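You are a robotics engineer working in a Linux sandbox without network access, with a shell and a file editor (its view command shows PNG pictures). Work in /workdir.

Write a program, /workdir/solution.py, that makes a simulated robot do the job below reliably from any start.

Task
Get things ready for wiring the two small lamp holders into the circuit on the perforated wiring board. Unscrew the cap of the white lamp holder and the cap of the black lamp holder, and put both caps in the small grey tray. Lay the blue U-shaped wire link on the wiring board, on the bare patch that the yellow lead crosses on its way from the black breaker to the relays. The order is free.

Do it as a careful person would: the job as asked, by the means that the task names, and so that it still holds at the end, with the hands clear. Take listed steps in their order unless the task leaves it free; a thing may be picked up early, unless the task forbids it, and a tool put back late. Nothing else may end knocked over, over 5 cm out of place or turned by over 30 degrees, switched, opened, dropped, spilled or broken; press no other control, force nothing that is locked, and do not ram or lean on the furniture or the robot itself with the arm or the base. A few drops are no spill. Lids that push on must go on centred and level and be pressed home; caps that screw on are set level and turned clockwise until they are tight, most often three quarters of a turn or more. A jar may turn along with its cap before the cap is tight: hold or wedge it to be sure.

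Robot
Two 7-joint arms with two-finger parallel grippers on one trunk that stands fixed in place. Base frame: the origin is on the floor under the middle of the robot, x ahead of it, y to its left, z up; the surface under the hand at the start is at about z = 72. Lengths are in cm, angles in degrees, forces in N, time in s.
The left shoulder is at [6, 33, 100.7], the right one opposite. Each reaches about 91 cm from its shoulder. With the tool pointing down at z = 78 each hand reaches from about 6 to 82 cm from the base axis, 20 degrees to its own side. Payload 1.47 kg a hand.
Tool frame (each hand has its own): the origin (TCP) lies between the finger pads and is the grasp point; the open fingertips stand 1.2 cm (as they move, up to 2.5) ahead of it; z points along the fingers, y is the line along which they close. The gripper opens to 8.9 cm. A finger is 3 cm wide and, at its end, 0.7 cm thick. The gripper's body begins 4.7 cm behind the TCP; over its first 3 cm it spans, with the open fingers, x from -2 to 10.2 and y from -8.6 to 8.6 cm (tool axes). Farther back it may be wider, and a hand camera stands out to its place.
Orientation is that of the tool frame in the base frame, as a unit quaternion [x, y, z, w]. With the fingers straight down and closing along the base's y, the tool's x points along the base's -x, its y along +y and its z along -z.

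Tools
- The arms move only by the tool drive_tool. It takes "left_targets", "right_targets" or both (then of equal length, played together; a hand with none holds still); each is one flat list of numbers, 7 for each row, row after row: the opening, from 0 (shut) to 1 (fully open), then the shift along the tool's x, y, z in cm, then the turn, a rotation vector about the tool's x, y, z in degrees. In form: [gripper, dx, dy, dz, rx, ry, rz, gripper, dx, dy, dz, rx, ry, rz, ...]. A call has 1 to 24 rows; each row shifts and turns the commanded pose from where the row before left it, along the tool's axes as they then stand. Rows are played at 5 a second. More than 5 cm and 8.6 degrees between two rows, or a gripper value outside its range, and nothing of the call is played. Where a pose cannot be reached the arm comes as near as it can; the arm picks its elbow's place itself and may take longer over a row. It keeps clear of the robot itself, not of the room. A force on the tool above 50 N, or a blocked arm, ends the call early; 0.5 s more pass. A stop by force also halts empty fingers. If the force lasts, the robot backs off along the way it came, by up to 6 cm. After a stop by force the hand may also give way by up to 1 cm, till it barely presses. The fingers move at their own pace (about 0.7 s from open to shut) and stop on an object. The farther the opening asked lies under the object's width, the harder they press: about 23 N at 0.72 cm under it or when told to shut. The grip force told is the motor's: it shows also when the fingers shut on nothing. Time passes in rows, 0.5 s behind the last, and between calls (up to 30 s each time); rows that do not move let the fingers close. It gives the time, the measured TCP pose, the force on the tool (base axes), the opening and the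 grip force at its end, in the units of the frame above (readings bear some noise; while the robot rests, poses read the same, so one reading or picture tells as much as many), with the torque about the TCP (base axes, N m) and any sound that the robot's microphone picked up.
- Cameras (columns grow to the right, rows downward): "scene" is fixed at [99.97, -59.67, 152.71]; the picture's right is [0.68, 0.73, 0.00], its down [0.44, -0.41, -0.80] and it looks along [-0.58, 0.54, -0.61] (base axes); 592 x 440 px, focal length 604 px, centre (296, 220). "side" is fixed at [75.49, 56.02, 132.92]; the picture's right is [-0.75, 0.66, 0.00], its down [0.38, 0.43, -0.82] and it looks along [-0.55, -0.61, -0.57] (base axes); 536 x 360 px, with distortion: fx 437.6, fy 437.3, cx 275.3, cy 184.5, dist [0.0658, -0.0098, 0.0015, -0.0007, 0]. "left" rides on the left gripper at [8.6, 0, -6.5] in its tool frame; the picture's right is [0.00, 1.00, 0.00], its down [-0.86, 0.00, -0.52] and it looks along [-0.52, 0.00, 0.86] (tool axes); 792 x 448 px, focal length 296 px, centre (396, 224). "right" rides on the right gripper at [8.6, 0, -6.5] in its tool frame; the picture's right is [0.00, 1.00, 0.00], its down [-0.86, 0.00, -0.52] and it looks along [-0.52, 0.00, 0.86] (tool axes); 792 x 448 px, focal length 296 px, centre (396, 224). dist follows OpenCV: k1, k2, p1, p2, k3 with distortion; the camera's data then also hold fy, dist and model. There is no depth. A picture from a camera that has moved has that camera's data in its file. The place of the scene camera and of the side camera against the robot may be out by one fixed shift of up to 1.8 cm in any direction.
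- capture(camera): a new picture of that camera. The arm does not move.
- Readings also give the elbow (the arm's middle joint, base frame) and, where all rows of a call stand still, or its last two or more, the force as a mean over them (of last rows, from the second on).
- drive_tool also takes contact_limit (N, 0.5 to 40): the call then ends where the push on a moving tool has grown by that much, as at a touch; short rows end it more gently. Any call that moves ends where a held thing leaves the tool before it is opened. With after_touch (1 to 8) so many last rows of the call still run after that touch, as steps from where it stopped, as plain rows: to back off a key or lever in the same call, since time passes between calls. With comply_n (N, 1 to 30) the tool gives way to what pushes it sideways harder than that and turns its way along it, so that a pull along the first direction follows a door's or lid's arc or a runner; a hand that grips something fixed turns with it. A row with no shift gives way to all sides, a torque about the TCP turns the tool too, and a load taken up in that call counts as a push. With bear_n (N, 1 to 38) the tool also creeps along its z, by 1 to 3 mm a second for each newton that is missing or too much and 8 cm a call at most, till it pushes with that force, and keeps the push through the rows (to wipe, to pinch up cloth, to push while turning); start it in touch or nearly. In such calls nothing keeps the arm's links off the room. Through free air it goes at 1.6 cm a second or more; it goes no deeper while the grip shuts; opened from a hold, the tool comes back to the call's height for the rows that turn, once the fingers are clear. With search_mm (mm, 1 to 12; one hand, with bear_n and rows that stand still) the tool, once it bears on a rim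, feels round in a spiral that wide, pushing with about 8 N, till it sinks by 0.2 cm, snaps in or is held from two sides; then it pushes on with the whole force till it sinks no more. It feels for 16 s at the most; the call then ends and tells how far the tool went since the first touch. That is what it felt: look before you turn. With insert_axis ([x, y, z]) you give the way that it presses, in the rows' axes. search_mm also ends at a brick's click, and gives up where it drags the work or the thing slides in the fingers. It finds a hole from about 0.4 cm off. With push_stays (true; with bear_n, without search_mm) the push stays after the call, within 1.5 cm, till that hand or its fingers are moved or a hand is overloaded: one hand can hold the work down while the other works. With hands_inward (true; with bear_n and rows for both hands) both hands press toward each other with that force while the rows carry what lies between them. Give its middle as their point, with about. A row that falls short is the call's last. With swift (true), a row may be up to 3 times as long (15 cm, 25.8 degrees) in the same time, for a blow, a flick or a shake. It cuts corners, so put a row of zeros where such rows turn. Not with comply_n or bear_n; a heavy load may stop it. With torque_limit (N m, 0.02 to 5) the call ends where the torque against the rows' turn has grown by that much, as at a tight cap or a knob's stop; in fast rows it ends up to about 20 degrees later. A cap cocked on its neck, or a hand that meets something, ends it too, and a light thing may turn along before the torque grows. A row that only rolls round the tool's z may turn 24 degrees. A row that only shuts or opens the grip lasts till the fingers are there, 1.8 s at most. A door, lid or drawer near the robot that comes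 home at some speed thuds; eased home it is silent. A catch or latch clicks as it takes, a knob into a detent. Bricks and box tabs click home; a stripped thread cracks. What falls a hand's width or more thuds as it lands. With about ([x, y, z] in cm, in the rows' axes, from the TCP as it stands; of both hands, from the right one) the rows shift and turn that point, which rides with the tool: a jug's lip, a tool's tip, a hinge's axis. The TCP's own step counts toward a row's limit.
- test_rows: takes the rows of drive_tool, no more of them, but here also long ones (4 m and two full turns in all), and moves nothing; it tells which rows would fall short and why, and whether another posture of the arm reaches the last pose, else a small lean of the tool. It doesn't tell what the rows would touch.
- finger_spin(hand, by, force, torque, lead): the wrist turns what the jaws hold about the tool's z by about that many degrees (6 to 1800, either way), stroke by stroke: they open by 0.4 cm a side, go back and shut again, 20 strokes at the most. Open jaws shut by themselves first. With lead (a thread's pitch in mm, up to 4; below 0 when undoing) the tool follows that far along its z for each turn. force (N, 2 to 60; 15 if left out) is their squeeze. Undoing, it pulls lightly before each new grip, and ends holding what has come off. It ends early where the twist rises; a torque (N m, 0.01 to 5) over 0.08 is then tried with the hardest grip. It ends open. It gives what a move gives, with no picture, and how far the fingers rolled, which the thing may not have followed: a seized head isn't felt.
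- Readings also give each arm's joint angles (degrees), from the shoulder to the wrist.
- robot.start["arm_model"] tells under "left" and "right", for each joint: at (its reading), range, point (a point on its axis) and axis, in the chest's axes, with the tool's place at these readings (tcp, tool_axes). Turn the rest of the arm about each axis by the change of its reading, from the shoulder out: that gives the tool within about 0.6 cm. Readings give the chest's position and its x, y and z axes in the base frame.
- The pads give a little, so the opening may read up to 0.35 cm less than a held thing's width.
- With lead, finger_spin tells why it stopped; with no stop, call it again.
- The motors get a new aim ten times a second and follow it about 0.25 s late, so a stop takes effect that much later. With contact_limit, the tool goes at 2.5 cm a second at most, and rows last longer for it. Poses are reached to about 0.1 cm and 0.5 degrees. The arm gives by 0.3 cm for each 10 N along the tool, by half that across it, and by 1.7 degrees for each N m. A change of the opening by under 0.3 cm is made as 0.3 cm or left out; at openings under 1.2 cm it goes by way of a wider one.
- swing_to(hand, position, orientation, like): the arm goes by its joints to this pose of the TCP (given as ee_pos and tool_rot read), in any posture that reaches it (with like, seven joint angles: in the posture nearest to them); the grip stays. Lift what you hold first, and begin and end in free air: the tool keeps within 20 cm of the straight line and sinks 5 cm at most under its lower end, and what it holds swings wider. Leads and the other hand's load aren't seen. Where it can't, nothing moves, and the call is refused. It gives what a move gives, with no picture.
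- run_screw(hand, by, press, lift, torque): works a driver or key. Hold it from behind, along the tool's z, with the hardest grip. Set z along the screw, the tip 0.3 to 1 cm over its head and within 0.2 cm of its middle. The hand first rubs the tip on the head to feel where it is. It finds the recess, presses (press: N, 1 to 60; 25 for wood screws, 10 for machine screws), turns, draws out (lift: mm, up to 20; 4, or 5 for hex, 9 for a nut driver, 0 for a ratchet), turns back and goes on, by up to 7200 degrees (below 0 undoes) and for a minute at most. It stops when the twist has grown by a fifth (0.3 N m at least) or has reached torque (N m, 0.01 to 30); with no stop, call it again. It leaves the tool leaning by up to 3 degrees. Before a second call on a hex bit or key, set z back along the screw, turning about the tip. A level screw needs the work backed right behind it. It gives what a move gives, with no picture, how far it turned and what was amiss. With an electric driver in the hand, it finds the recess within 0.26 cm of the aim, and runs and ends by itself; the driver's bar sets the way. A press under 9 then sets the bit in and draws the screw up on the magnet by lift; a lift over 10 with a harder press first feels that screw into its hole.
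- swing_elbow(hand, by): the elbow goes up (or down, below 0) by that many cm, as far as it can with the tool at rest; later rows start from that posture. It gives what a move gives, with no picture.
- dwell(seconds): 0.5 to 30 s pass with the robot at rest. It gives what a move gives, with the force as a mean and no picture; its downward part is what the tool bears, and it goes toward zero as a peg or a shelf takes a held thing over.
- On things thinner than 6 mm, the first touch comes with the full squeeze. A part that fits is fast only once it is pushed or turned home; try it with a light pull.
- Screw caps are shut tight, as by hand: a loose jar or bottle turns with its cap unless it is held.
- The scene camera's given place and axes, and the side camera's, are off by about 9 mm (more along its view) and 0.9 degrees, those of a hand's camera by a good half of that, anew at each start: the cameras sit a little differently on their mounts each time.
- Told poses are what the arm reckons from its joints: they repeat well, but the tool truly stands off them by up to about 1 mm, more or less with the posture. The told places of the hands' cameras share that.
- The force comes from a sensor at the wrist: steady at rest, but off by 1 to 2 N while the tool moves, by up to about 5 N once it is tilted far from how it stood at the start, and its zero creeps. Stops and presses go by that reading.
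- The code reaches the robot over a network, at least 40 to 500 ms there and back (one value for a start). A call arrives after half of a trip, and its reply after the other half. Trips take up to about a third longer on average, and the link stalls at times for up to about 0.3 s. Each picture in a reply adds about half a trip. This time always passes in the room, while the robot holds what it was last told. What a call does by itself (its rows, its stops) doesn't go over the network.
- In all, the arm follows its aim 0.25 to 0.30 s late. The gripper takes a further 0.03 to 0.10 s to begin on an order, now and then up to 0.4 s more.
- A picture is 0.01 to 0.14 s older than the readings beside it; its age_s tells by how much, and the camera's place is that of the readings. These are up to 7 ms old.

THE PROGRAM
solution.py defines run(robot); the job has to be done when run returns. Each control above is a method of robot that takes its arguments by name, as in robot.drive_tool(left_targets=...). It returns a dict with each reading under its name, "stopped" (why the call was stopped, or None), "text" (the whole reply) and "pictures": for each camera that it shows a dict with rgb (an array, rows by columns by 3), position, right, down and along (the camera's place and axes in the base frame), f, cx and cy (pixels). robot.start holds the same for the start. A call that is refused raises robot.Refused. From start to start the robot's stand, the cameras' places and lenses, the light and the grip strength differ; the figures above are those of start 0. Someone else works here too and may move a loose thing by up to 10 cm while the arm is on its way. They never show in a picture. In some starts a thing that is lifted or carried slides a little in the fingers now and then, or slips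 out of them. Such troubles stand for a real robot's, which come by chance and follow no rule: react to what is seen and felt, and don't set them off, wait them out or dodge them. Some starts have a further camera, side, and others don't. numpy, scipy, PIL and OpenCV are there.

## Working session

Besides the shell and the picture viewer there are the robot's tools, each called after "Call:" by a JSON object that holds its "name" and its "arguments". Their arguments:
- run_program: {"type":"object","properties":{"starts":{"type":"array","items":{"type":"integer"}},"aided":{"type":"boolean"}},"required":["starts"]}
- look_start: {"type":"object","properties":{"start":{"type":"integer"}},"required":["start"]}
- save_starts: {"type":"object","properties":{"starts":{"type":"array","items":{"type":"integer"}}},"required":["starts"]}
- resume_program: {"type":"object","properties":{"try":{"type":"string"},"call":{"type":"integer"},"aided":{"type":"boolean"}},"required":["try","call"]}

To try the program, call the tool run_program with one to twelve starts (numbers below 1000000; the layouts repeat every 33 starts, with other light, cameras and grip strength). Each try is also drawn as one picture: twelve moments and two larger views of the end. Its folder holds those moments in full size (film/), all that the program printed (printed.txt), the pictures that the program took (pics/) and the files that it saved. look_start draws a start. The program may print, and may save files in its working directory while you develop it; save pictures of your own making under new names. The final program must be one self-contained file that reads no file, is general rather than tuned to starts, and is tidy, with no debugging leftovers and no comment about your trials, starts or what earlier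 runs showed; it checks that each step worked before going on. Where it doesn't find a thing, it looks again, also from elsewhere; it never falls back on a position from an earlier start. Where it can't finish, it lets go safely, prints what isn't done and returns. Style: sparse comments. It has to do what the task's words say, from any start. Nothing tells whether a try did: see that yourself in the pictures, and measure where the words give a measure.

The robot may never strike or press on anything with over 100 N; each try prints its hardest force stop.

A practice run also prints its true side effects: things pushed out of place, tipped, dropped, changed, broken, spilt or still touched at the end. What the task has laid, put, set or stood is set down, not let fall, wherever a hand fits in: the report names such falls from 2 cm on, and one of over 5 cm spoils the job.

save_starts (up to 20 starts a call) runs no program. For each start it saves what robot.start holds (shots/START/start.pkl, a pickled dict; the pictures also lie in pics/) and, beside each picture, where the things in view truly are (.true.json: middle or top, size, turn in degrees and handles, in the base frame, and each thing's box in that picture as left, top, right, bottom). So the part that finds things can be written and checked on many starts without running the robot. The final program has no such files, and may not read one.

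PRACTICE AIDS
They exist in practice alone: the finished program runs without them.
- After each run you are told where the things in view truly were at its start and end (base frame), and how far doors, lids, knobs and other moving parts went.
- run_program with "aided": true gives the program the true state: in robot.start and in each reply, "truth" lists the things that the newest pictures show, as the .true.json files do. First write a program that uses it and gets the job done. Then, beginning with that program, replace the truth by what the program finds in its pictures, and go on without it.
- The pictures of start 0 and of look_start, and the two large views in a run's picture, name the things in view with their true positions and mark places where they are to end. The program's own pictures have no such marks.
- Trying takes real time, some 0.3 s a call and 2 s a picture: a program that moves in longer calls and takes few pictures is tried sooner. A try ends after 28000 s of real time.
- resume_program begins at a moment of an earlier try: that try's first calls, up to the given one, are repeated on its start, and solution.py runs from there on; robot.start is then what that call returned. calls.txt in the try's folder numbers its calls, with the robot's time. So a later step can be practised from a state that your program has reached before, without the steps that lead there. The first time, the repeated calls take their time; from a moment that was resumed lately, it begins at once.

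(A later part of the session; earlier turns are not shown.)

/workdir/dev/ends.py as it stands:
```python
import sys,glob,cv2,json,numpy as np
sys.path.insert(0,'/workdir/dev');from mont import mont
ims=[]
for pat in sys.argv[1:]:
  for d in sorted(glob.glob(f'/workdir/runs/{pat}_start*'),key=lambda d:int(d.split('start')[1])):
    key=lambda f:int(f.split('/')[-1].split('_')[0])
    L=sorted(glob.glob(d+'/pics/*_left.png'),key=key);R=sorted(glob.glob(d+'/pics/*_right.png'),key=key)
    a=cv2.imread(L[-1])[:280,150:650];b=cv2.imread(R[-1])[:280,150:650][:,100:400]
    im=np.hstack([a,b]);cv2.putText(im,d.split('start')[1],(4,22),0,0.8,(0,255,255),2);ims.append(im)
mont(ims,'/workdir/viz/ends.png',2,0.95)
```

View /workdir/viz/t1.png

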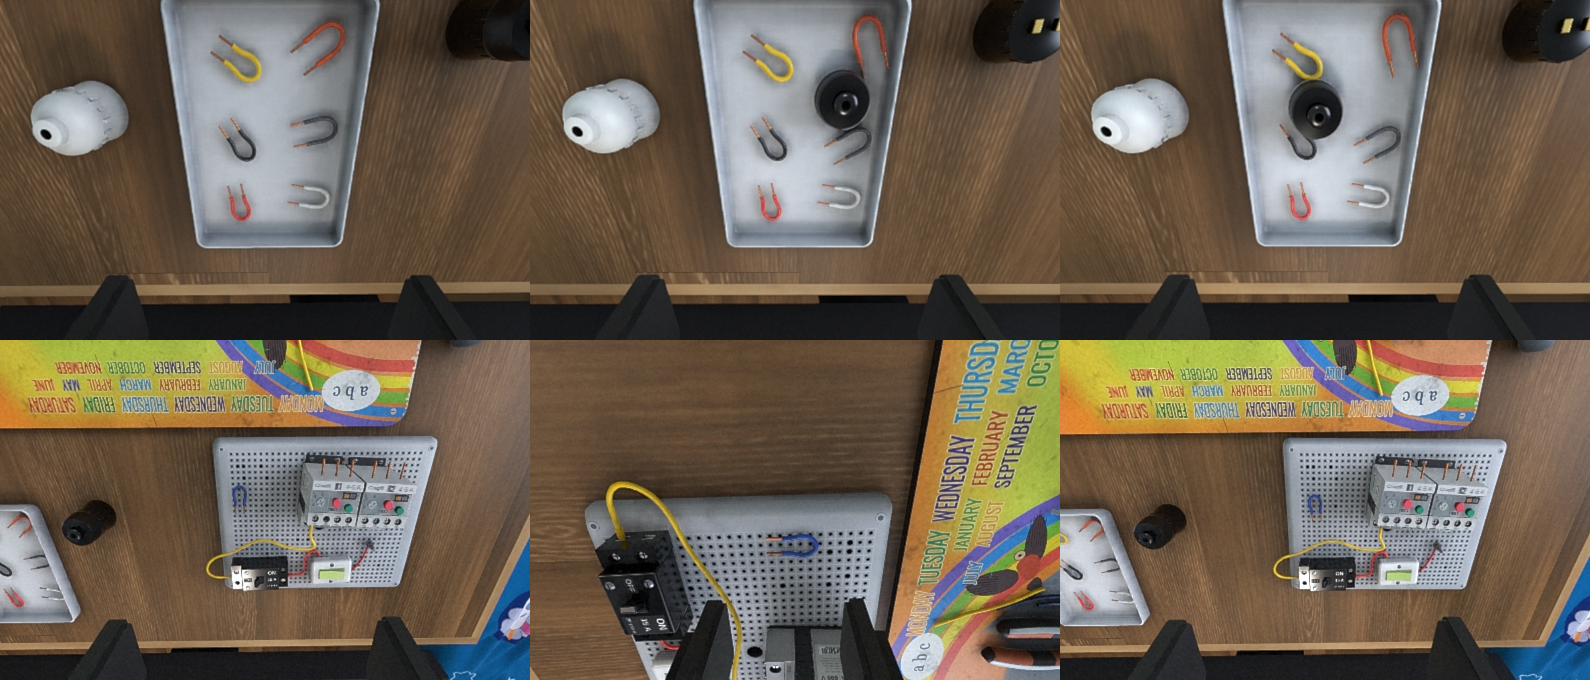

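Call:
{"name": "run_program", "arguments": {"starts": [331,5042,19876,63210,148003,277777,360448,471239,590112,733064]}}

```text
start 331: the program ran to its end; ended at 437 s after 315 calls; force stops 0; side effects: none; picture: runs/028_start331/film.png
truly, at the start (base frame, cm): blue wire link middle [32.3, -2.0, 72.1], turned 0.0 degrees; free corner of the practice board top [46.5, -25.0, 73.6], turned -90.0 degrees; white lamp holder middle [40.0, 20.0, 73.7], turned -90.0 degrees; black lamp holder middle [45.0, -5.0, 73.7], turned -90.0 degrees; first relay dial cover middle [49.3, -30.3, 81.4], turned to -0.0 degrees (shut 0.0, open 110.0); first relay current dial middle [49.5, -30.4, 81.1], turned to 0.0 degrees (shut 0.0, open 126.0); first relay test button middle [49.5, -31.7, 81.4], slid to -0.0 (shut 0.0, open 0.2); first relay reset button middle [48.9, -32.9, 81.2], slid to -0.0 (shut 0.0, open 0.2); feed lead relay end middle [47.0, -30.0, 79.6], turned -3.0 degrees; white holder cap middle [40.0, 20.0, 76.8], turned -90.0 degrees; second relay dial cover middle [49.1, -35.0, 81.4], turned to -0.0 degrees (shut 0.0, open 110.0); yellow feed lead middle [42.0, -23.7, 77.0]; second relay current dial middle [49.2, -35.1, 81.1], turned to 63.0 degrees (shut 0.0, open 126.0); breaker lever middle [38.1, -24.4, 76.9], turned to -22.0 degrees (shut -22.0, open 22.0); second relay test button middle [49.3, -36.4, 81.4], slid to -0.0 (shut 0.0, open 0.2); second relay reset button middle [48.6, -37.6, 81.2], slid to -0.0 (shut 0.0, open 0.2)
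truly, at the end (base frame, cm): blue wire link middle [48.3, -24.0, 73.7], turned 90.0 degrees; free corner of the practice board top [46.5, -25.0, 73.6], turned -90.0 degrees; white lamp holder middle [40.1, 19.9, 73.7], turned -88.0 degrees; black lamp holder middle [45.1, -5.2, 73.7], turned -76.0 degrees; second relay reset button middle [48.6, -37.6, 81.2], slid to -0.0 (shut 0.0, open 0.2); second relay test button middle [49.3, -36.4, 81.4], slid to -0.0 (shut 0.0, open 0.2); second relay dial cover middle [49.1, -35.0, 81.4], turned to -0.0 degrees (shut 0.0, open 110.0); green rocker switch middle [38.1, -33.7, 75.4], turned to -8.0 degrees (shut -8.0, open 8.0); first relay reset button middle [48.9, -32.9, 81.2], slid to -0.0 (shut 0.0, open 0.2); first relay test button middle [49.5, -31.7, 81.4], slid to -0.0 (shut 0.0, open 0.2); first relay dial cover middle [49.3, -30.3, 81.4], turned to -0.0 degrees (shut 0.0, open 110.0); first relay current dial middle [49.5, -30.4, 81.1], turned to 0.0 degrees (shut 0.0, open 126.0); breaker lever middle [38.1, -24.4, 76.9], turned to -22.0 degrees (shut -22.0, open 22.0); breaker front load screw middle [37.4, -27.6, 75.1], turned to 0.0 degrees (shut 0.0, open 540.0); red switch lead end middle [37.4, -28.4, 74.5], turned 91.0 degrees; breaker rear load screw middle [38.9, -27.6, 75.1], turned to 0.0 degrees (shut 0.0, open 540.0)
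truly, parts that move: first relay dial cover turns from 0 (shut) to 110 (open) degrees: -0 at the start, -0 to -0 on the way, -0 at the end; first relay current dial turns from 0 (shut) to 126 (open) degrees: 0 at the start, 0 to 0 on the way, 0 at the end; first relay test button slides from 0 (shut) to 2 (open) mm: -0 at the start, -0 to -0 on the way, -0 at the end; first relay reset button slides from 0 (shut) to 2 (open) mm: -0 at the start, -0 to -0 on the way, -0 at the end; second relay dial cover turns from 0 (shut) to 110 (open) degrees: -0 at the start, -0 to -0 on the way, -0 at the end; second relay current dial turns from 0 (shut) to 126 (open) degrees: 63 at the start, 63 to 63 on the way, 63 at the end; breaker lever turns from -22 (shut) to 22 (open) degrees: -22 at the start, -22 to -22 on the way, -22 at the end; second relay test button slides from 0 (shut) to 2 (open) mm: -0 at the start, -0 to -0 on the way, -0 at the end
Done.

start 5042: the program ran to its end; ended at 557 s after 337 calls; force stops 0; side effects: none; picture: runs/028_start5042/film.png
truly, at the start (base frame, cm): blue wire link middle [32.3, 3.0, 72.1], turned 0.0 degrees; free corner of the practice board top [46.5, -20.0, 73.6], turned -90.0 degrees; white lamp holder middle [40.0, 25.0, 73.7], turned -90.0 degrees; black lamp holder middle [45.0, 0.0, 73.7], turned -90.0 degrees; white holder cap middle [40.0, 25.0, 76.8], turned -90.0 degrees; first relay dial cover middle [49.3, -25.3, 81.4], turned to -0.0 degrees (shut 0.0, open 110.0); first relay test button middle [49.5, -26.7, 81.4], slid to -0.0 (shut 0.0, open 0.2); first relay reset button middle [48.9, -27.9, 81.2], slid to -0.0 (shut 0.0, open 0.2); feed lead relay end middle [47.0, -25.0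, 79.6], turned -3.0 degrees; white charging cable middle [50.1, 34.9, 74.9]; second relay dial cover middle [49.1, -30.0, 81.4], turned to -0.0 degrees (shut 0.0, open 110.0); second relay test button middle [49.3, -31.4, 81.4], slid to -0.0 (shut 0.0, open 0.2); yellow feed lead middle [42.0, -18.7, 77.0]; second relay reset button middle [48.6, -32.6, 81.2], slid to -0.0 (shut 0.0, open 0.2); breaker lever middle [38.1, -19.4, 76.9], turned to -22.0 degrees (shut -22.0, open 22.0); charging cable plug middle [50.8, 16.1, 72.3], turned -78.0 degrees
truly, at the end (base frame, cm): blue wire link middle [48.3, -19.2, 73.7], turned 89.0 degrees; free corner of the practice board top [46.5, -20.0, 73.6], turned -90.0 degrees; white lamp holder middle [40.0, 24.9, 73.7], turned -88.0 degrees; black lamp holder middle [44.8, 0.0, 73.7], turned -86.0 degrees; second relay reset button middle [48.6, -32.6, 81.2], slid to -0.0 (shut 0.0, open 0.2); second relay test button middle [49.3, -31.4, 81.4], slid to -0.0 (shut 0.0, open 0.2); second relay dial cover middle [49.1, -30.0, 81.4], turned to -0.0 degrees (shut 0.0, open 110.0); green rocker switch middle [38.1, -28.7, 75.4], turned to -8.0 degrees (shut -8.0, open 8.0); first relay reset button middle [48.9, -27.9, 81.2], slid to -0.0 (shut 0.0, open 0.2); first relay test button middle [49.5, -26.7, 81.4], slid to -0.0 (shut 0.0, open 0.2); first relay dial cover middle [49.3, -25.3, 81.4], turned to -0.0 degrees (shut 0.0, open 110.0); red switch lead middle [39.3, -25.9, 74.2]; red switch lead end middle [37.4, -23.4, 74.5], turned 91.0 degrees; breaker lever middle [38.1, -19.4, 76.9], turned to -22.0 degrees (shut -22.0, open 22.0); wiring practice board middle [44.0, -27.0, 76.6], turned -90.0 degrees; yellow feed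 lead middle [42.0, -18.7, 77.0]
truly, parts that move: first relay dial cover turns from 0 (shut) to 110 (open) degrees: -0 at the start, -0 to -0 on the way, -0 at the end; first relay test button slides from 0 (shut) to 2 (open) mm: -0 at the start, -0 to -0 on the way, -0 at the end; first relay reset button slides from 0 (shut) to 2 (open) mm: -0 at the start, -0 to -0 on the way, -0 at the end; second relay dial cover turns from 0 (shut) to 110 (open) degrees: -0 at the start, -0 to -0 on the way, -0 at the end; second relay test button slides from 0 (shut) to 2 (open) mm: -0 at the start, -0 to -0 on the way, -0 at the end; second relay reset button slides from 0 (shut) to 2 (open) mm: -0 at the start, -0 to -0 on the way, -0 at the end; breaker lever turns from -22 (shut) to 22 (open) degrees: -22 at the start, -22 to -22 on the way, -22 at the end; green rocker switch turns from -8 (shut) to 8 (open) degrees: -8 at the start, -8 to -8 on the way, -8 at the end
Done.

start 19876: the program ran to its end; ended at 448 s after 310 calls; force stops 0; side effects: none; picture: runs/028_start19876/film.png
truly, at the start (base frame, cm): blue wire link middle [32.3, -2.0, 72.1], turned 0.0 degrees; free corner of the practice board top [46.5, -25.0, 73.6], turned -90.0 degrees; white lamp holder middle [40.0, 20.0, 73.7], turned -90.0 degrees; black lamp holder middle [45.0, -5.0, 73.7], turned -90.0 degrees; white holder cap middle [40.0, 20.0, 76.8], turned -90.0 degrees; first relay dial cover middle [49.3, -30.3, 81.4], turned to -0.0 degrees (shut 0.0, open 110.0); first relay current dial middle [49.5, -30.4, 81.1], turned to 0.0 degrees (shut 0.0, open 126.0); first relay test button middle [49.5, -31.7, 81.4], slid to -0.0 (shut 0.0, open 0.2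); first relay reset button middle [48.9, -32.9, 81.2], slid to -0.0 (shut 0.0, open 0.2); feed lead relay end middle [47.0, -30.0, 79.6], turned -3.0 degrees; second relay dial cover middle [49.1, -35.0, 81.4], turned to -0.0 degrees (shut 0.0, open 110.0); narrow yellow wire link middle [43.1, 10.0, 72.5], turned 56.0 degrees; yellow feed lead middle [42.0, -23.7, 77.0]; second relay test button middle [49.3, -36.4, 81.4], slid to -0.0 (shut 0.0, open 0.2); breaker lever middle [38.1, -24.4, 76.9], turned to -22.0 degrees (shut -22.0, open 22.0); narrow black wire link middle [38.0, 10.2, 72.5], turned 33.0 degrees
truly, at the end (base frame, cm): blue wire link middle [48.6, -24.4, 73.7], turned 90.0 degrees; free corner of the practice board top [46.5, -25.0, 73.6], turned -90.0 degrees; white lamp holder middle [40.0, 19.9, 73.7], turned -88.0 degrees; black lamp holder middle [45.0, -5.4, 73.7], turned -85.0 degrees; second relay test button middle [49.3, -36.4, 81.4], slid to -0.0 (shut 0.0, open 0.2); second relay dial cover middle [49.1, -35.0, 81.4], turned to -0.0 degrees (shut 0.0, open 110.0); green rocker switch middle [38.1, -33.7, 75.4], turned to -8.0 degrees (shut -8.0, open 8.0); first relay reset button middle [48.9, -32.9, 81.2], slid to -0.0 (shut 0.0, open 0.2); first relay test button middle [49.5, -31.7, 81.4], slid to -0.0 (shut 0.0, open 0.2); feed lead relay end middle [47.0, -30.0, 79.6], turned -3.0 degrees; first relay dial cover middle [49.3, -30.3, 81.4], turned to -0.0 degrees (shut 0.0, open 110.0); first relay current dial middle [49.5, -30.4, 81.1], turned to 0.0 degrees (shut 0.0, open 126.0); breaker lever middle [38.1, -24.4, 76.9], turned to -22.0 degrees (shut -22.0, open 22.0); red switch lead end middle [37.4, -28.4, 74.5],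 turned 91.0 degrees; breaker rear load screw middle [39.0, -27.6, 75.1], turned to 0.0 degrees (shut 0.0, open 540.0); red switch lead middle [39.3, -30.9, 74.2]
truly, parts that move: first relay dial cover turns from 0 (shut) to 110 (open) degrees: -0 at the start, -0 to -0 on the way, -0 at the end; first relay current dial turns from 0 (shut) to 126 (open) degrees: 0 at the start, 0 to 0 on the way, 0 at the end; first relay test button slides from 0 (shut) to 2 (open) mm: -0 at the start, -0 to -0 on the way, -0 at the end; first relay reset button slides from 0 (shut) to 2 (open) mm: -0 at the start, -0 to -0 on the way, -0 at the end; second relay dial cover turns from 0 (shut) to 110 (open) degrees: -0 at the start, -0 to -0 on the way, -0 at the end; second relay test button slides from 0 (shut) to 2 (open) mm: -0 at the start, -0 to -0 on the way, -0 at the end; breaker lever turns from -22 (shut) to 22 (open) degrees: -22 at the start, -22 to -22 on the way, -22 at the end; second relay reset button slides from 0 (shut) to 2 (open) mm: -0 at the start, -0 to -0 on the way, -0 at the end
Done.

start 63210: the program ran to its end; ended at 533 s after 346 calls; force stops 0; side effects: none; picture: runs/028_start63210/film.png
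truly, at the start (base frame, cm): blue wire link middle [32.3, 8.0, 72.1], turned 0.0 degrees; free corner of the practice board top [46.5, -15.0, 73.6], turned -90.0 degrees; white lamp holder middle [40.0, 30.0, 73.7], turned -90.0 degrees; black lamp holder middle [45.0, 5.0, 73.7], turned -90.0 degrees; white holder cap middle [40.0, 30.0, 76.8], turned -90.0 degrees; white charging cable middle [50.1, 39.9, 74.9]; narrow yellow wire link middle [43.1, 20.0, 72.5], turned 56.0 degrees; charging cable plug middle [50.8, 21.1, 72.3], turned -78.0 degrees; first relay dial cover middle [49.3, -20.3, 81.4], turned to -0.0 degrees (shut 0.0, open 110.0); narrow black wire link middle [38.0, 20.2, 72.5], turned 33.0 degrees; breaker lever middle [38.1, -14.4, 76.9], turned to -22.0 degrees (shut -22.0, open 22.0); yellow feed lead middle [42.0, -13.7, 77.0]; first relay test button middle [49.5, -21.7, 81.4], slid to -0.0 (shut 0.0, open 0.2); grey link tray middle [38.0, 18.0, 73.1], turned 0.0 degrees; first relay reset button middle [48.9, -22.9, 81.2], slid to -0.0 (shut 0.0, open 0.2); wide orange wire link middle [43.9, 14.9, 72.5], turned 125.0 degrees
truly, at the end (base frame, cm): blue wire link middle [48.5, -14.4, 73.7], turned 91.0 degrees; free corner of the practice board top [46.5, -15.0, 73.6], turned -90.0 degrees; white lamp holder middle [40.0, 30.0, 73.7], turned -88.0 degrees; black lamp holder middle [45.2, 5.4, 73.7], turned -82.0 degrees; second relay reset button middle [48.6, -27.6, 81.2], slid to -0.0 (shut 0.0, open 0.2); second relay test button middle [49.3, -26.4, 81.4], slid to -0.0 (shut 0.0, open 0.2); second relay dial cover middle [49.1, -25.0, 81.4], turned to -0.0 degrees (shut 0.0, open 110.0); green rocker switch middle [38.1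, -23.7, 75.4], turned to -8.0 degrees (shut -8.0, open 8.0); first relay dial cover middle [49.3, -20.3, 81.4], turned to -0.0 degrees (shut 0.0, open 110.0); white charging cable middle [50.1, 39.9, 74.9]; red switch lead middle [39.3, -20.9, 74.2]; red switch lead end middle [37.4, -18.4, 74.5], turned 91.0 degrees; narrow red wire link middle [32.9, 20.4, 72.5], turned 10.0 degrees; breaker lever middle [38.1, -14.4, 76.9], turned to -22.0 degrees (shut -22.0, open 22.0); wiring practice board middle [44.0, -22.0, 76.6], turned -90.0 degrees; narrow black wire link middle [38.0, 20.2, 72.5], turned 33.0 degrees
truly, parts that move: first relay dial cover turns from 0 (shut) to 110 (open) degrees: -0 at the start, -0 to -0 on the way, -0 at the end; breaker lever turns from -22 (shut) to 22 (open) degrees: -22 at the start, -22 to -22 on the way, -22 at the end; first relay test button slides from 0 (shut) to 2 (open) mm: -0 at the start, -0 to -0 on the way, -0 at the end; first relay reset button slides from 0 (shut) to 2 (open) mm: -0 at the start, -0 to -0 on the way, -0 at the end; second relay reset button slides from 0 (shut) to 2 (open) mm: -0 at the start, -0 to -0 on the way, -0 at the end; second relay test button slides from 0 (shut) to 2 (open) mm: -0 at the start, -0 to -0 on the way, -0 at the end; second relay dial cover turns from 0 (shut) to 110 (open) degrees: -0 at the start, -0 to -0 on the way, -0 at the end; green rocker switch turns from -8 (shut) to 8 (open) degrees: -8 at the start, -8 to -8 on the way, -8 at the end
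Setback: stopped in row 13 (right hand): the held thing left the tool; the commanded pose is now the measured one
Setback: stopped in row 2 (right hand): the held thing left the tool; the commanded pose is now the measured one
Done.

start 148003: the program ran to its end; ended at 502 s after 310 calls; force stops 0; side effects: none; picture: runs/028_start148003/film.png
truly, at the start (base frame, cm): blue wire link middle [32.3, 3.0, 72.1], turned 0.0 degrees; free corner of the practice board top [46.5, -20.0, 73.6], turned -90.0 degrees; white lamp holder middle [40.0, 25.0, 73.7], turned -90.0 degrees; black lamp holder middle [45.0, 0.0, 73.7], turned -90.0 degrees; first relay dial cover middle [49.3, -25.3, 81.4], turned to -0.0 degrees (shut 0.0, open 110.0); first relay test button middle [49.5, -26.7, 81.4], slid to -0.0 (shut 0.0, open 0.2); first relay current dial middle [49.5, -25.4, 81.1], turned to 0.0 degrees (shut 0.0, open 126.0); first relay reset button middle [48.9, -27.9, 81.2], slid to -0.0 (shut 0.0, open 0.2); second relay dial cover middle [49.1, -30.0, 81.4], turned to -0.0 degrees (shut 0.0, open 110.0); second relay current dial middle [49.2, -30.1, 81.1], turned to 63.0 degrees (shut 0.0, open 126.0); second relay test button middle [49.3, -31.4, 81.4], slid to -0.0 (shut 0.0, open 0.2); first relay first upper screw middle [47.8, -25.0, 80.3], turned to 0.0 degrees (shut 0.0, open 540.0); first relay second upper screw middle [47.8, -26.1, 80.3], turned to 540.0 degrees (shut 0.0, open 540.0); first relay third upper screw middle [47.7, -27.1, 80.3], turned to 540.0 degrees (shut 0.0, open 540.0); first relay fourth upper screw middle [47.7, -28.2, 80.3], turned to 0.0 degrees (shut 0.0, open 540.0); second relay reset button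 middle [48.6, -32.6, 81.2], slid to -0.0 (shut 0.0, open 0.2)
truly, at the end (base frame, cm): blue wire link middle [48.5, -19.0, 73.7], turned 89.0 degrees; free corner of the practice board top [46.5, -20.0, 73.6], turned -90.0 degrees; white lamp holder middle [39.9, 25.1, 73.7], turned -88.0 degrees; black lamp holder middle [44.8, 0.0, 73.7], turned -86.0 degrees; second relay reset button middle [48.6, -32.6, 81.2], slid to -0.0 (shut 0.0, open 0.2); second relay test button middle [49.3, -31.4, 81.4], slid to -0.0 (shut 0.0, open 0.2); second relay dial cover middle [49.1, -30.0, 81.4], turned to -0.0 degrees (shut 0.0, open 110.0); second relay current dial middle [49.2, -30.1, 81.1], turned to 63.0 degrees (shut 0.0, open 126.0); green rocker switch middle [38.1, -28.7, 75.4], turned to -8.0 degrees (shut -8.0, open 8.0); first relay reset button middle [48.9, -27.9, 81.2], slid to -0.0 (shut 0.0, open 0.2); first relay test button middle [49.5, -26.7, 81.4], slid to -0.0 (shut 0.0, open 0.2); first relay dial cover middle [49.3, -25.3, 81.4], turned to -0.0 degrees (shut 0.0, open 110.0); red switch lead middle [39.3, -25.9, 74.2]; red switch lead end middle [37.4, -23.4, 74.5], turned 91.0 degrees; breaker lever middle [38.1, -19.4, 76.9], turned to -22.0 degrees (shut -22.0, open 22.0); wiring practice board middle [44.0, -27.0, 76.6], turned -90.0 degrees
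truly, parts that move: first relay dial cover turns from 0 (shut) to 110 (open) degrees: -0 at the start, -0 to -0 on the way, -0 at the end; first relay test button slides from 0 (shut) to 2 (open) mm: -0 at the start, -0 to -0 on the way, -0 at the end; first relay current dial turns from 0 (shut) to 126 (open) degrees: 0 at the start, 0 to 0 on the way, 0 at the end; first relay reset button slides from 0 (shut) to 2 (open) mm: -0 at the start, -0 to -0 on the way, -0 at the end; second relay dial cover turns from 0 (shut) to 110 (open) degrees: -0 at the start, -0 to -0 on the way, -0 at the end; second relay current dial turns from 0 (shut) to 126 (open) degrees: 63 at the start, 63 to 63 on the way, 63 at the end; second relay test button slides from 0 (shut) to 2 (open) mm: -0 at the start, -0 to -0 on the way, -0 at the end; first relay first upper screw turns from 0 (shut) to 540 (open) degrees: 0 at the start, 0 to 0 on the way, 0 at the end
Done.

start 277777: the program ran to its end; ended at 462 s after 307 calls; force stops 0; side effects: none; picture: runs/028_start277777/film.png
truly, at the start (base frame, cm): blue wire link middle [32.3, -2.0, 72.1], turned 0.0 degrees; free corner of the practice board top [46.5, -25.0, 73.6], turned -90.0 degrees; white lamp holder middle [40.0, 20.0, 73.7], turned -90.0 degrees; black lamp holder middle [45.0, -5.0, 73.7], turned -90.0 degrees; white holder cap middle [40.0, 20.0, 76.8], turned -90.0 degrees; narrow yellow wire link middle [43.1, 10.0, 72.5], turned 56.0 degrees; first relay dial cover middle [49.3, -30.3, 81.4], turned to -0.0 degrees (shut 0.0, open 110.0); first relay current dial middle [49.5, -30.4, 81.1], turned to 0.0 degrees (shut 0.0, open 126.0); wide orange wire link middle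 [43.9, 4.9, 72.5], turned 125.0 degrees; first relay test button middle [49.5, -31.7, 81.4], slid to -0.0 (shut 0.0, open 0.2); charging cable plug middle [50.8, 11.1, 72.3], turned -78.0 degrees; black holder cap middle [45.0, -5.0, 76.8], turned -90.0 degrees; narrow black wire link middle [38.0, 10.2, 72.5], turned 33.0 degrees; grey link tray middle [38.0, 8.0, 73.1], turned 0.0 degrees; feed lead relay end middle [47.0, -30.0, 79.6], turned -3.0 degrees; first relay reset button middle [48.9, -32.9, 81.2], slid to -0.0 (shut 0.0, open 0.2)
truly, at the end (base frame, cm): blue wire link middle [48.8, -24.5, 73.7], turned 91.0 degrees; free corner of the practice board top [46.5, -25.0, 73.6], turned -90.0 degrees; white lamp holder middle [39.9, 20.1, 73.7], turned -88.0 degrees; black lamp holder middle [45.1, -5.2, 73.7], turned -80.0 degrees; second relay dial cover middle [49.1, -35.0, 81.4], turned to -0.0 degrees (shut 0.0, open 110.0); second relay test button middle [49.3, -36.4, 81.4], slid to -0.0 (shut 0.0, open 0.2); green rocker switch middle [38.1, -33.7, 75.4], turned to -8.0 degrees (shut -8.0, open 8.0); first relay reset button middle [48.9, -32.9, 81.2], slid to -0.0 (shut 0.0, open 0.2); first relay test button middle [49.5, -31.7, 81.4], slid to -0.0 (shut 0.0, open 0.2); first relay dial cover middle [49.3, -30.3, 81.4], turned to -0.0 degrees (shut 0.0, open 110.0); breaker lever middle [38.1, -24.4, 76.9], turned to -22.0 degrees (shut -22.0, open 22.0); red switch lead end middle [37.4, -28.4, 74.5], turned 91.0 degrees; breaker rear load screw middle [39.0, -27.6, 75.1], turned to 0.0 degrees (shut 0.0, open 540.0); red switch lead middle [39.3, -30.9, 74.2]; yellow feed lead middle [42.0, -23.7, 77.0]; wiring practice board middle [44.0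, -32.0, 76.6], turned -90.0 degrees
truly, parts that move: first relay dial cover turns from 0 (shut) to 110 (open) degrees: -0 at the start, -0 to -0 on the way, -0 at the end; first relay current dial turns from 0 (shut) to 126 (open) degrees: 0 at the start, 0 to 0 on the way, 0 at the end; first relay test button slides from 0 (shut) to 2 (open) mm: -0 at the start, -0 to -0 on the way, -0 at the end; first relay reset button slides from 0 (shut) to 2 (open) mm: -0 at the start, -0 to -0 on the way, -0 at the end; second relay reset button slides from 0 (shut) to 2 (open) mm: -0 at the start, -0 to -0 on the way, -0 at the end; second relay dial cover turns from 0 (shut) to 110 (open) degrees: -0 at the start, -0 to -0 on the way, -0 at the end; second relay test button slides from 0 (shut) to 2 (open) mm: -0 at the start, -0 to -0 on the way, -0 at the end; green rocker switch turns from -8 (shut) to 8 (open) degrees: -8 at the start, -8 to -8 on the way, -8 at the end
Done.

start 360448: the program ran to its end; ended at 469 s after 308 calls; force stops 0; side effects: none; picture: runs/028_start360448/film.png
truly, at the start (base frame, cm): blue wire link middle [32.3, 3.0, 72.1], turned 0.0 degrees; free corner of the practice board top [46.5, -20.0, 73.6], turned -90.0 degrees; white lamp holder middle [40.0, 25.0, 73.7], turned -90.0 degrees; black lamp holder middle [45.0, 0.0, 73.7], turned -90.0 degrees; white holder cap middle [40.0, 25.0, 76.8], turned -90.0 degrees; narrow yellow wire link middle [43.1, 15.0, 72.5], turned 56.0 degrees; charging cable plug middle [50.8, 16.1, 72.3], turned -78.0 degrees; narrow black wire link middle [38.0, 15.2, 72.5], turned 33.0 degrees; grey link tray middle [38.0, 13.0, 73.1], turned 0.0 degrees; white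 charging cable middle [50.1, 34.9, 74.9]; wide orange wire link middle [43.9, 9.9, 72.5], turned 125.0 degrees; wide grey wire link middle [38.6, 9.8, 72.5], turned 102.0 degrees; narrow red wire link middle [32.9, 15.5, 72.5], turned 10.0 degrees; black holder cap middle [45.0, 0.0, 76.8], turned -90.0 degrees; first relay dial cover middle [49.3, -25.3, 81.4], turned to -0.0 degrees (shut 0.0, open 110.0); breaker lever middle [38.1, -19.4, 76.9], turned to -22.0 degrees (shut -22.0, open 22.0)
truly, at the end (base frame, cm): blue wire link middle [48.7, -19.4, 73.7], turned 90.0 degrees; free corner of the practice board top [46.5, -20.0, 73.6], turned -90.0 degrees; white lamp holder middle [40.1, 25.1, 73.7], turned -85.0 degrees; black lamp holder middle [44.9, 0.1, 73.7], turned -82.0 degrees; second relay test button middle [49.3, -31.4, 81.4], slid to -0.0 (shut 0.0, open 0.2); second relay dial cover middle [49.1, -30.0, 81.4], turned to -0.0 degrees (shut 0.0, open 110.0); green rocker switch middle [38.1, -28.7, 75.4], turned to -8.0 degrees (shut -8.0, open 8.0); first relay test button middle [49.5, -26.7, 81.4], slid to -0.0 (shut 0.0, open 0.2); first relay dial cover middle [49.3, -25.3, 81.4], turned to -0.0 degrees (shut 0.0, open 110.0); red switch lead middle [39.3, -25.9, 74.2]; red switch lead end middle [37.4, -23.4, 74.5], turned 91.0 degrees; breaker lever middle [38.1, -19.4, 76.9], turned to -22.0 degrees (shut -22.0, open 22.0); wiring practice board middle [44.0, -27.0, 76.6], turned -90.0 degrees; white charging cable middle [50.1, 34.9, 74.9]; yellow feed lead middle [42.0, -18.7, 77.0]; white charger middle [54.0, 46.9, 77.1], turned -77.0 degrees
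truly, parts that move: first relay dial cover turns from 0 (shut) to 110 (open) degrees: -0 at the start, -0 to -0 on the way, -0 at the end; breaker lever turns from -22 (shut) to 22 (open) degrees: -22 at the start, -22 to -22 on the way, -22 at the end; second relay reset button slides from 0 (shut) to 2 (open) mm: -0 at the start, -0 to -0 on the way, -0 at the end; second relay test button slides from 0 (shut) to 2 (open) mm: -0 at the start, -0 to -0 on the way, -0 at the end; second relay dial cover turns from 0 (shut) to 110 (open) degrees: -0 at the start, -0 to -0 on the way, -0 at the end; green rocker switch turns from -8 (shut) to 8 (open) degrees: -8 at the start, -8 to -8 on the way, -8 at the end; first relay reset button slides from 0 (shut) to 2 (open) mm: -0 at the start, -0 to -0 on the way, -0 at the end; first relay test button slides from 0 (shut) to 2 (open) mm: -0 at the start, -0 to -0 on the way, -0 at the end
Done.

start 471239: the program ran to its end; ended at 481 s after 340 calls; force stops 0; side effects: none; picture: runs/028_start471239/film.png
truly, at the start (base frame, cm): blue wire link middle [32.3, 3.0, 72.1], turned 0.0 degrees; free corner of the practice board top [46.5, -20.0, 73.6], turned -90.0 degrees; white lamp holder middle [40.0, 25.0, 73.7], turned -90.0 degrees; black lamp holder middle [45.0, 0.0, 73.7], turned -90.0 degrees; white holder cap middle [40.0, 25.0, 76.8], turned -90.0 degrees; first relay dial cover middle [49.3, -25.3, 81.4], turned to -0.0 degrees (shut 0.0, open 110.0); first relay current dial middle [49.5, -25.4, 81.1], turned to 0.0 degrees (shut 0.0, open 126.0); first relay test button middle [49.5, -26.7, 81.4], slid to -0.0 (shut 0.0, open 0.2); first relay reset button middle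 [48.9, -27.9, 81.2], slid to -0.0 (shut 0.0, open 0.2); feed lead relay end middle [47.0, -25.0, 79.6], turned -3.0 degrees; white charging cable middle [50.1, 34.9, 74.9]; second relay dial cover middle [49.1, -30.0, 81.4], turned to -0.0 degrees (shut 0.0, open 110.0); second relay current dial middle [49.2, -30.1, 81.1], turned to 63.0 degrees (shut 0.0, open 126.0); charging cable plug middle [50.8, 16.1, 72.3], turned -78.0 degrees; yellow feed lead middle [42.0, -18.7, 77.0]; second relay test button middle [49.3, -31.4, 81.4], slid to -0.0 (shut 0.0, open 0.2)
truly, at the end (base frame, cm): blue wire link middle [48.4, -18.9, 73.7], turned 91.0 degrees; free corner of the practice board top [46.5, -20.0, 73.6], turned -90.0 degrees; white lamp holder middle [39.9, 25.1, 73.7], turned -88.0 degrees; black lamp holder middle [44.9, 0.2, 73.7], turned -85.0 degrees; second relay dial cover middle [49.1, -30.0, 81.4], turned to -0.0 degrees (shut 0.0, open 110.0); green rocker switch middle [38.1, -28.7, 75.4], turned to -8.0 degrees (shut -8.0, open 8.0); first relay test button middle [49.5, -26.7, 81.4], slid to -0.0 (shut 0.0, open 0.2); first relay dial cover middle [49.3, -25.3, 81.4], turned to -0.0 degrees (shut 0.0, open 110.0); red switch lead middle [39.3, -25.9, 74.2]; red switch lead end middle [37.4, -23.4, 74.5], turned 91.0 degrees; breaker lever middle [38.1, -19.4, 76.9], turned to -22.0 degrees (shut -22.0, open 22.0); wiring practice board middle [44.0, -27.0, 76.6], turned -90.0 degrees; yellow feed lead middle [42.0, -18.7, 77.0]; white charging cable middle [50.1, 34.9, 74.9]; white charger middle [54.0, 46.9, 77.1], turned -77.0 degrees; black lamp cord middle [34.6, 60.1, 73.8]
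truly, parts that move: first relay dial cover turns from 0 (shut) to 110 (open) degrees: -0 at the start, -0 to -0 on the way, -0 at the end; first relay current dial turns from 0 (shut) to 126 (open) degrees: 0 at the start, 0 to 0 on the way, 0 at the end; first relay test button slides from 0 (shut) to 2 (open) mm: -0 at the start, -0 to -0 on the way, -0 at the end; first relay reset button slides from 0 (shut) to 2 (open) mm: -0 at the start, -0 to -0 on the way, -0 at the end; second relay dial cover turns from 0 (shut) to 110 (open) degrees: -0 at the start, -0 to -0 on the way, -0 at the end; second relay current dial turns from 0 (shut) to 126 (open) degrees: 63 at the start, 63 to 63 on the way, 63 at the end; second relay test button slides from 0 (shut) to 2 (open) mm: -0 at the start, -0 to -0 on the way, -0 at the end; second relay reset button slides from 0 (shut) to 2 (open) mm: -0 at the start, -0 to -0 on the way, -0 at the end
Setback: stopped in row 5 (right hand): the held thing left the tool; the commanded pose is now the measured one
Setback: stopped in row 7 (right hand): the held thing left the tool; the commanded pose is now the measured one
Done.

start 590112: the program ran to its end; ended at 548 s after 325 calls; force stops 0; side effects: none; picture: runs/028_start590112/film.png
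truly, at the start (base frame, cm): blue wire link middle [32.3, 8.0, 72.1], turned 0.0 degrees; free corner of the practice board top [46.5, -15.0, 73.6], turned -90.0 degrees; white lamp holder middle [40.0, 30.0, 73.7], turned -90.0 degrees; black lamp holder middle [45.0, 5.0, 73.7], turned -90.0 degrees; first relay dial cover middle [49.3, -20.3, 81.4], turned to -0.0 degrees (shut 0.0, open 110.0); first relay current dial middle [49.5, -20.4, 81.1], turned to 0.0 degrees (shut 0.0, open 126.0); first relay test button middle [49.5, -21.7, 81.4], slid to -0.0 (shut 0.0, open 0.2); first relay reset button middle [48.9, -22.9, 81.2], slid to -0.0 (shut 0.0, open 0.2); feed lead relay end middle [47.0, -20.0, 79.6], turned -3.0 degrees; second relay dial cover middle [49.1, -25.0, 81.4], turned to -0.0 degrees (shut 0.0, open 110.0); second relay current dial middle [49.2, -25.1, 81.1], turned to 63.0 degrees (shut 0.0, open 126.0); yellow feed lead middle [42.0, -13.7, 77.0]; second relay test button middle [49.3, -26.4, 81.4], slid to -0.0 (shut 0.0, open 0.2); second relay reset button middle [48.6, -27.6, 81.2], slid to -0.0 (shut 0.0, open 0.2); breaker lever middle [38.1, -14.4, 76.9], turned to -22.0 degrees (shut -22.0, open 22.0); breaker rear line screw middle [38.8, -11.8, 75.1], turned to 0.0 degrees (shut 0.0, open 540.0)
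truly, at the end (base frame, cm): blue wire link middle [48.1, -14.4, 73.7], turned 90.0 degrees; free corner of the practice board top [46.5, -15.0, 73.6], turned -90.0 degrees; white lamp holder middle [40.0, 30.1, 73.7], turned -89.0 degrees; black lamp holder middle [44.9, 5.1, 73.7], turned -88.0 degrees; second relay reset button middle [48.6, -27.6, 81.2], slid to -0.0 (shut 0.0, open 0.2); second relay test button middle [49.3, -26.4, 81.4], slid to -0.0 (shut 0.0, open 0.2); second relay dial cover middle [49.1, -25.0, 81.4], turned to -0.0 degrees (shut 0.0, open 110.0); second relay current dial middle [49.2, -25.1, 81.1], turned to 63.0 degrees (shut 0.0, open 126.0); green rocker switch middle [38.1, -23.7, 75.4], turned to -8.0 degrees (shut -8.0, open 8.0); first relay reset button middle [48.9, -22.9, 81.2], slid to -0.0 (shut 0.0, open 0.2); first relay test button middle [49.5, -21.7, 81.4], slid to -0.0 (shut 0.0, open 0.2); feed lead relay end middle [47.0, -20.0, 79.6], turned -3.0 degrees; first relay dial cover middle [49.3, -20.3, 81.4], turned to -0.0 degrees (shut 0.0, open 110.0); first relay current dial middle [49.5, -20.4, 81.1], turned to 0.0 degrees (shut 0.0, open 126.0); white charging cable middle [50.1, 39.9, 74.9]; red switch lead middle [39.3, -20.9, 74.2]
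truly, parts that move: first relay dial cover turns from 0 (shut) to 110 (open) degrees: -0 at the start, -0 to -0 on the way, -0 at the end; first relay current dial turns from 0 (shut) to 126 (open) degrees: 0 at the start, 0 to 0 on the way, 0 at the end; first relay test button slides from 0 (shut) to 2 (open) mm: -0 at the start, -0 to -0 on the way, -0 at the end; first relay reset button slides from 0 (shut) to 2 (open) mm: -0 at the start, -0 to -0 on the way, -0 at the end; second relay dial cover turns from 0 (shut) to 110 (open) degrees: -0 at the start, -0 to -0 on the way, -0 at the end; second relay current dial turns from 0 (shut) to 126 (open) degrees: 63 at the start, 63 to 63 on the way, 63 at the end; second relay test button slides from 0 (shut) to 2 (open) mm: -0 at the start, -0 to -0 on the way, -0 at the end; second relay reset button slides from 0 (shut) to 2 (open) mm: -0 at the start, -0 to -0 on the way, -0 at the end
Setback: stopped in row 12 (right hand): the held thing left the tool; the commanded pose is now the measured one
Done.

start 733064: the program ran to its end; ended at 431 s after 291 calls; force stops 0; side effects: none; picture: runs/028_start733064/film.png
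truly, at the start (base frame, cm): blue wire link middle [32.3, 3.0, 72.1], turned 0.0 degrees; free corner of the practice board top [46.5, -20.0, 73.6], turned -90.0 degrees; white lamp holder middle [40.0, 25.0, 73.7], turned -90.0 degrees; black lamp holder middle [45.0, 0.0, 73.7], turned -90.0 degrees; first relay dial cover middle [49.3, -25.3, 81.4], turned to -0.0 degrees (shut 0.0, open 110.0); first relay current dial middle [49.5, -25.4, 81.1], turned to 0.0 degrees (shut 0.0, open 126.0); first relay test button middle [49.5, -26.7, 81.4], slid to -0.0 (shut 0.0, open 0.2); first relay reset button middle [48.9, -27.9, 81.2], slid to -0.0 (shut 0.0, open 0.2); feed lead relay end middle [47.0, -25.0, 79.6], turned -3.0 degrees; second relay dial cover middle [49.1, -30.0, 81.4], turned to -0.0 degrees (shut 0.0, open 110.0); second relay current dial middle [49.2, -30.1, 81.1], turned to 63.0 degrees (shut 0.0, open 126.0); second relay test button middle [49.3, -31.4, 81.4], slid to -0.0 (shut 0.0, open 0.2); white holder cap middle [40.0, 25.0, 76.8], turned -90.0 degrees; second relay reset button middle [48.6, -32.6, 81.2], slid to -0.0 (shut 0.0, open 0.2); yellow feed lead middle [42.0, -18.7, 77.0]; breaker lever middle [38.1, -19.4, 76.9], turned to -22.0 degrees (shut -22.0, open 22.0)
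truly, at the end (base frame, cm): blue wire link middle [48.3, -19.4, 73.7], turned 90.0 degrees; free corner of the practice board top [46.5, -20.0, 73.6], turned -90.0 degrees; white lamp holder middle [39.9, 25.1, 73.7], turned -89.0 degrees; black lamp holder middle [45.0, 0.2, 73.7], turned -77.0 degrees; second relay reset button middle [48.6, -32.6, 81.2], slid to -0.0 (shut 0.0, open 0.2); second relay test button middle [49.3, -31.4, 81.4], slid to -0.0 (shut 0.0, open 0.2); second relay dial cover middle [49.1, -30.0, 81.4], turned to -0.0 degrees (shut 0.0, open 110.0); second relay current dial middle [49.2, -30.1, 81.1], turned to 63.0 degrees (shut 0.0, open 126.0); green rocker switch middle [38.1, -28.7, 75.4], turned to -8.0 degrees (shut -8.0, open 8.0); first relay reset button middle [48.9, -27.9, 81.2], slid to -0.0 (shut 0.0, open 0.2); first relay test button middle [49.5, -26.7, 81.4], slid to -0.0 (shut 0.0, open 0.2); first relay dial cover middle [49.3, -25.3, 81.4], turned to -0.0 degrees (shut 0.0, open 110.0); first relay current dial middle [49.5, -25.4, 81.1], turned to 0.0 degrees (shut 0.0, open 126.0); red switch lead middle [39.3, -25.9, 74.2]; red switch lead end middle [37.4, -23.4, 74.5], turned 91.0 degrees; breaker lever middle [38.1, -19.4, 76.9], turned to -22.0 degrees (shut -22.0, open 22.0)
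truly, parts that move: first relay dial cover turns from 0 (shut) to 110 (open) degrees: -0 at the start, -0 to -0 on the way, -0 at the end; first relay current dial turns from 0 (shut) to 126 (open) degrees: 0 at the start, 0 to 0 on the way, 0 at the end; first relay test button slides from 0 (shut) to 2 (open) mm: -0 at the start, -0 to -0 on the way, -0 at the end; first relay reset button slides from 0 (shut) to 2 (open) mm: -0 at the start, -0 to -0 on the way, -0 at the end; second relay dial cover turns from 0 (shut) to 110 (open) degrees: -0 at the start, -0 to -0 on the way, -0 at the end; second relay current dial turns from 0 (shut) to 126 (open) degrees: 63 at the start, 63 to 63 on the way, 63 at the end; second relay test button slides from 0 (shut) to 2 (open) mm: -0 at the start, -0 to -0 on the way, -0 at the end; second relay reset button slides from 0 (shut) to 2 (open) mm: -0 at the start, -0 to -0 on the way, -0 at the end
Done.
```

```bash
cd /workdir && python3 dev/ends.py 028; cmp solution.py runs/028_start331/solution.py && echo "solution.py is the tried file"; grep -n "truth\|LOG\|SIGHT(\|LOOSE\|open(\|pickle" solution.py; grep -n "#" solution.py | cut -c1-130; for h in right left; do echo $h: $(grep -l "($h hand): the held thing left" runs/02[678]_start*/printed.txt | cut -d/ -f2); done; grep -h Setback runs/02[678]_start*/printed.txt | grep -v "held thing left" | wc -l
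```

```text
solution.py is the tried file
72:# Shapes of the things, each in its own frame, with heights above the desk.
79:         for colour, on_boss in (("black", 138), ("white", 122))}  # tilt and yaw in which a loose cap can lie
105:# Ways to grasp: offset from the thing, turn against it, opening, drawback.
573:            hand.roll(-35, step=10)  # a cap that has settled back has to enter its thread before it can leave it
590:        self.known = {}  # where each thing was last seen or held; a cap is listed once it has been lifted
623:        if f"{colour} cap" in self.known:  # a loose cap and its holder look alike, so their places tell them apart
693:        hang = 4.2 if name.endswith("cap") else 3.3  # with room for it to slide in the fingers
754:            hand.lean = 15 if self.tilt[cap] == 180 else 62  # from upside down it takes two goes
764:        hand.turn_about()  # opposite looks cancel the camera's error
769:        if cap not in self.known:  # one that has dropped back on its holder is first tried with a plain lift
837:        # on the side of the patch that the lead leaves free, entered from the board's edge
868:    for _ in range(2):  # the second round checks that everything still holds
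right: 026_start101 026_start104 026_start105 027_start687201 027_start8830 028_start471239 028_start590112 028_start63210
left: 027_start8830
0
```

View /workdir/viz/ends.png

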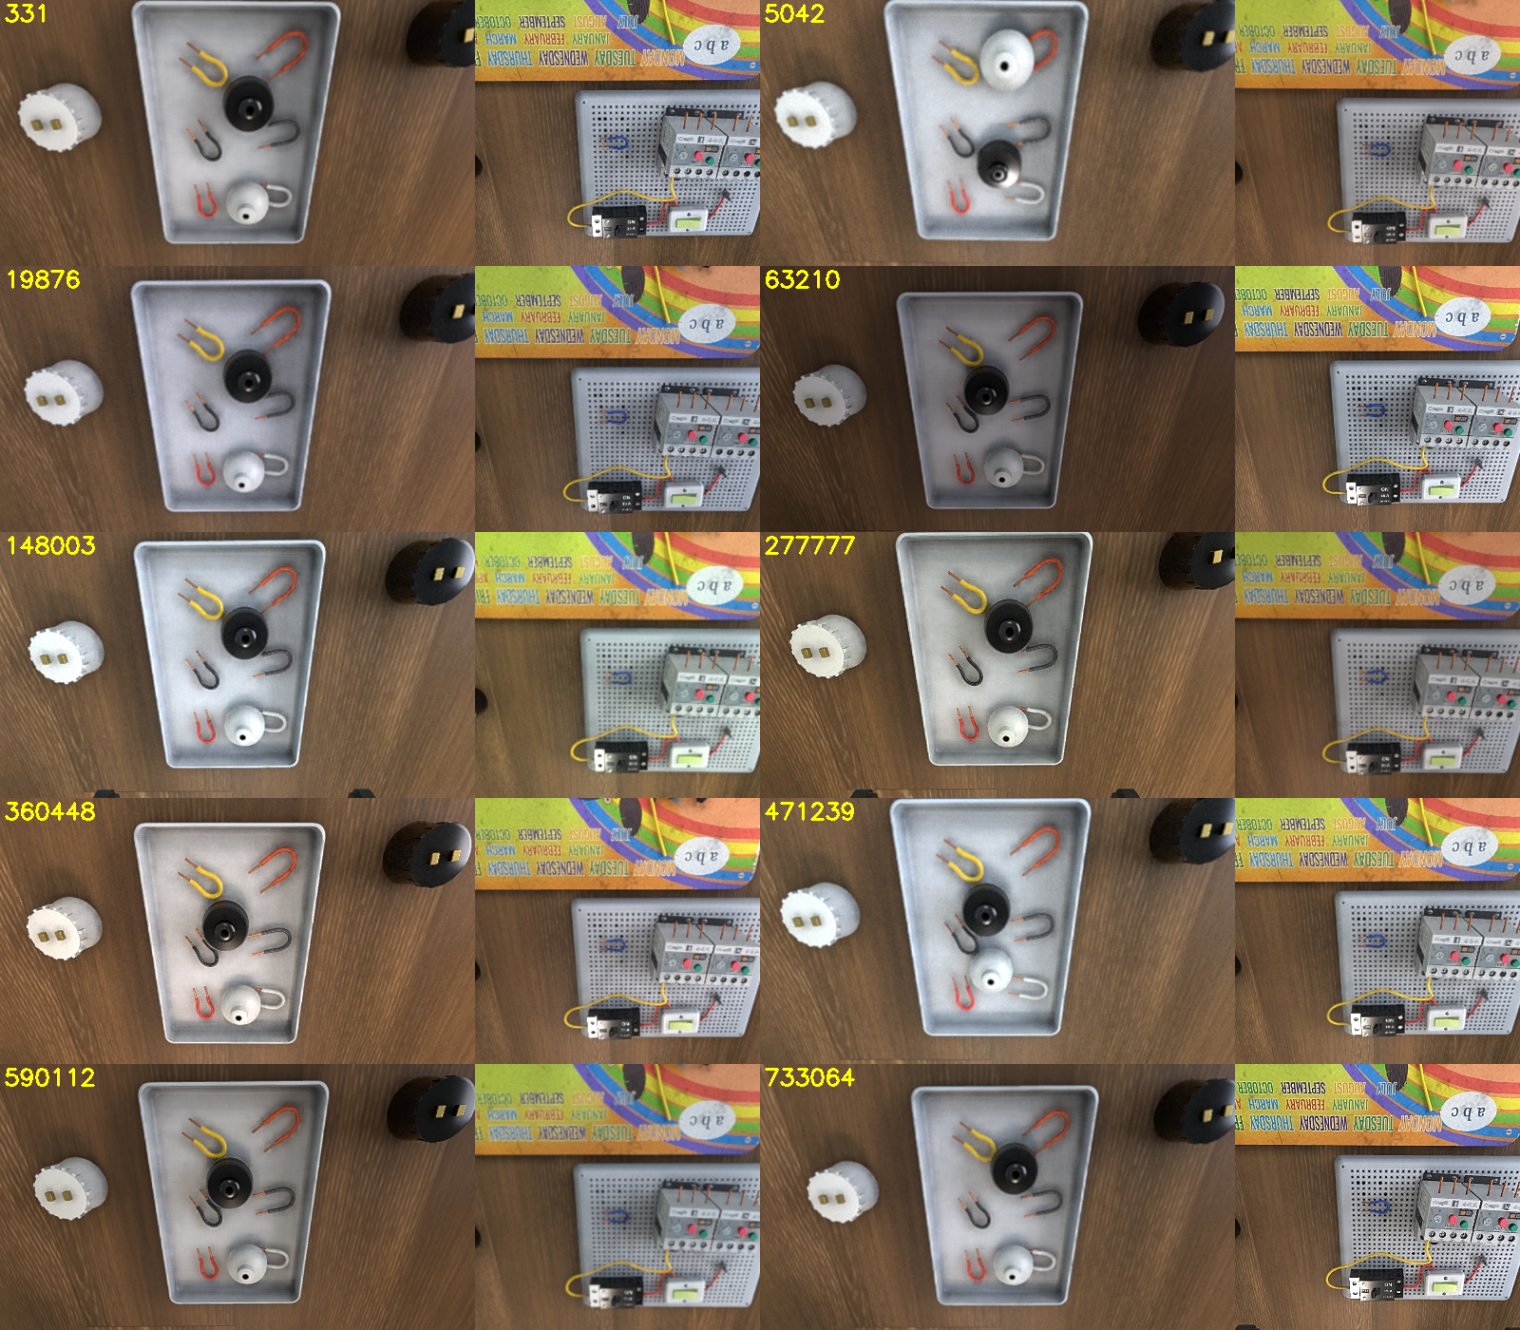

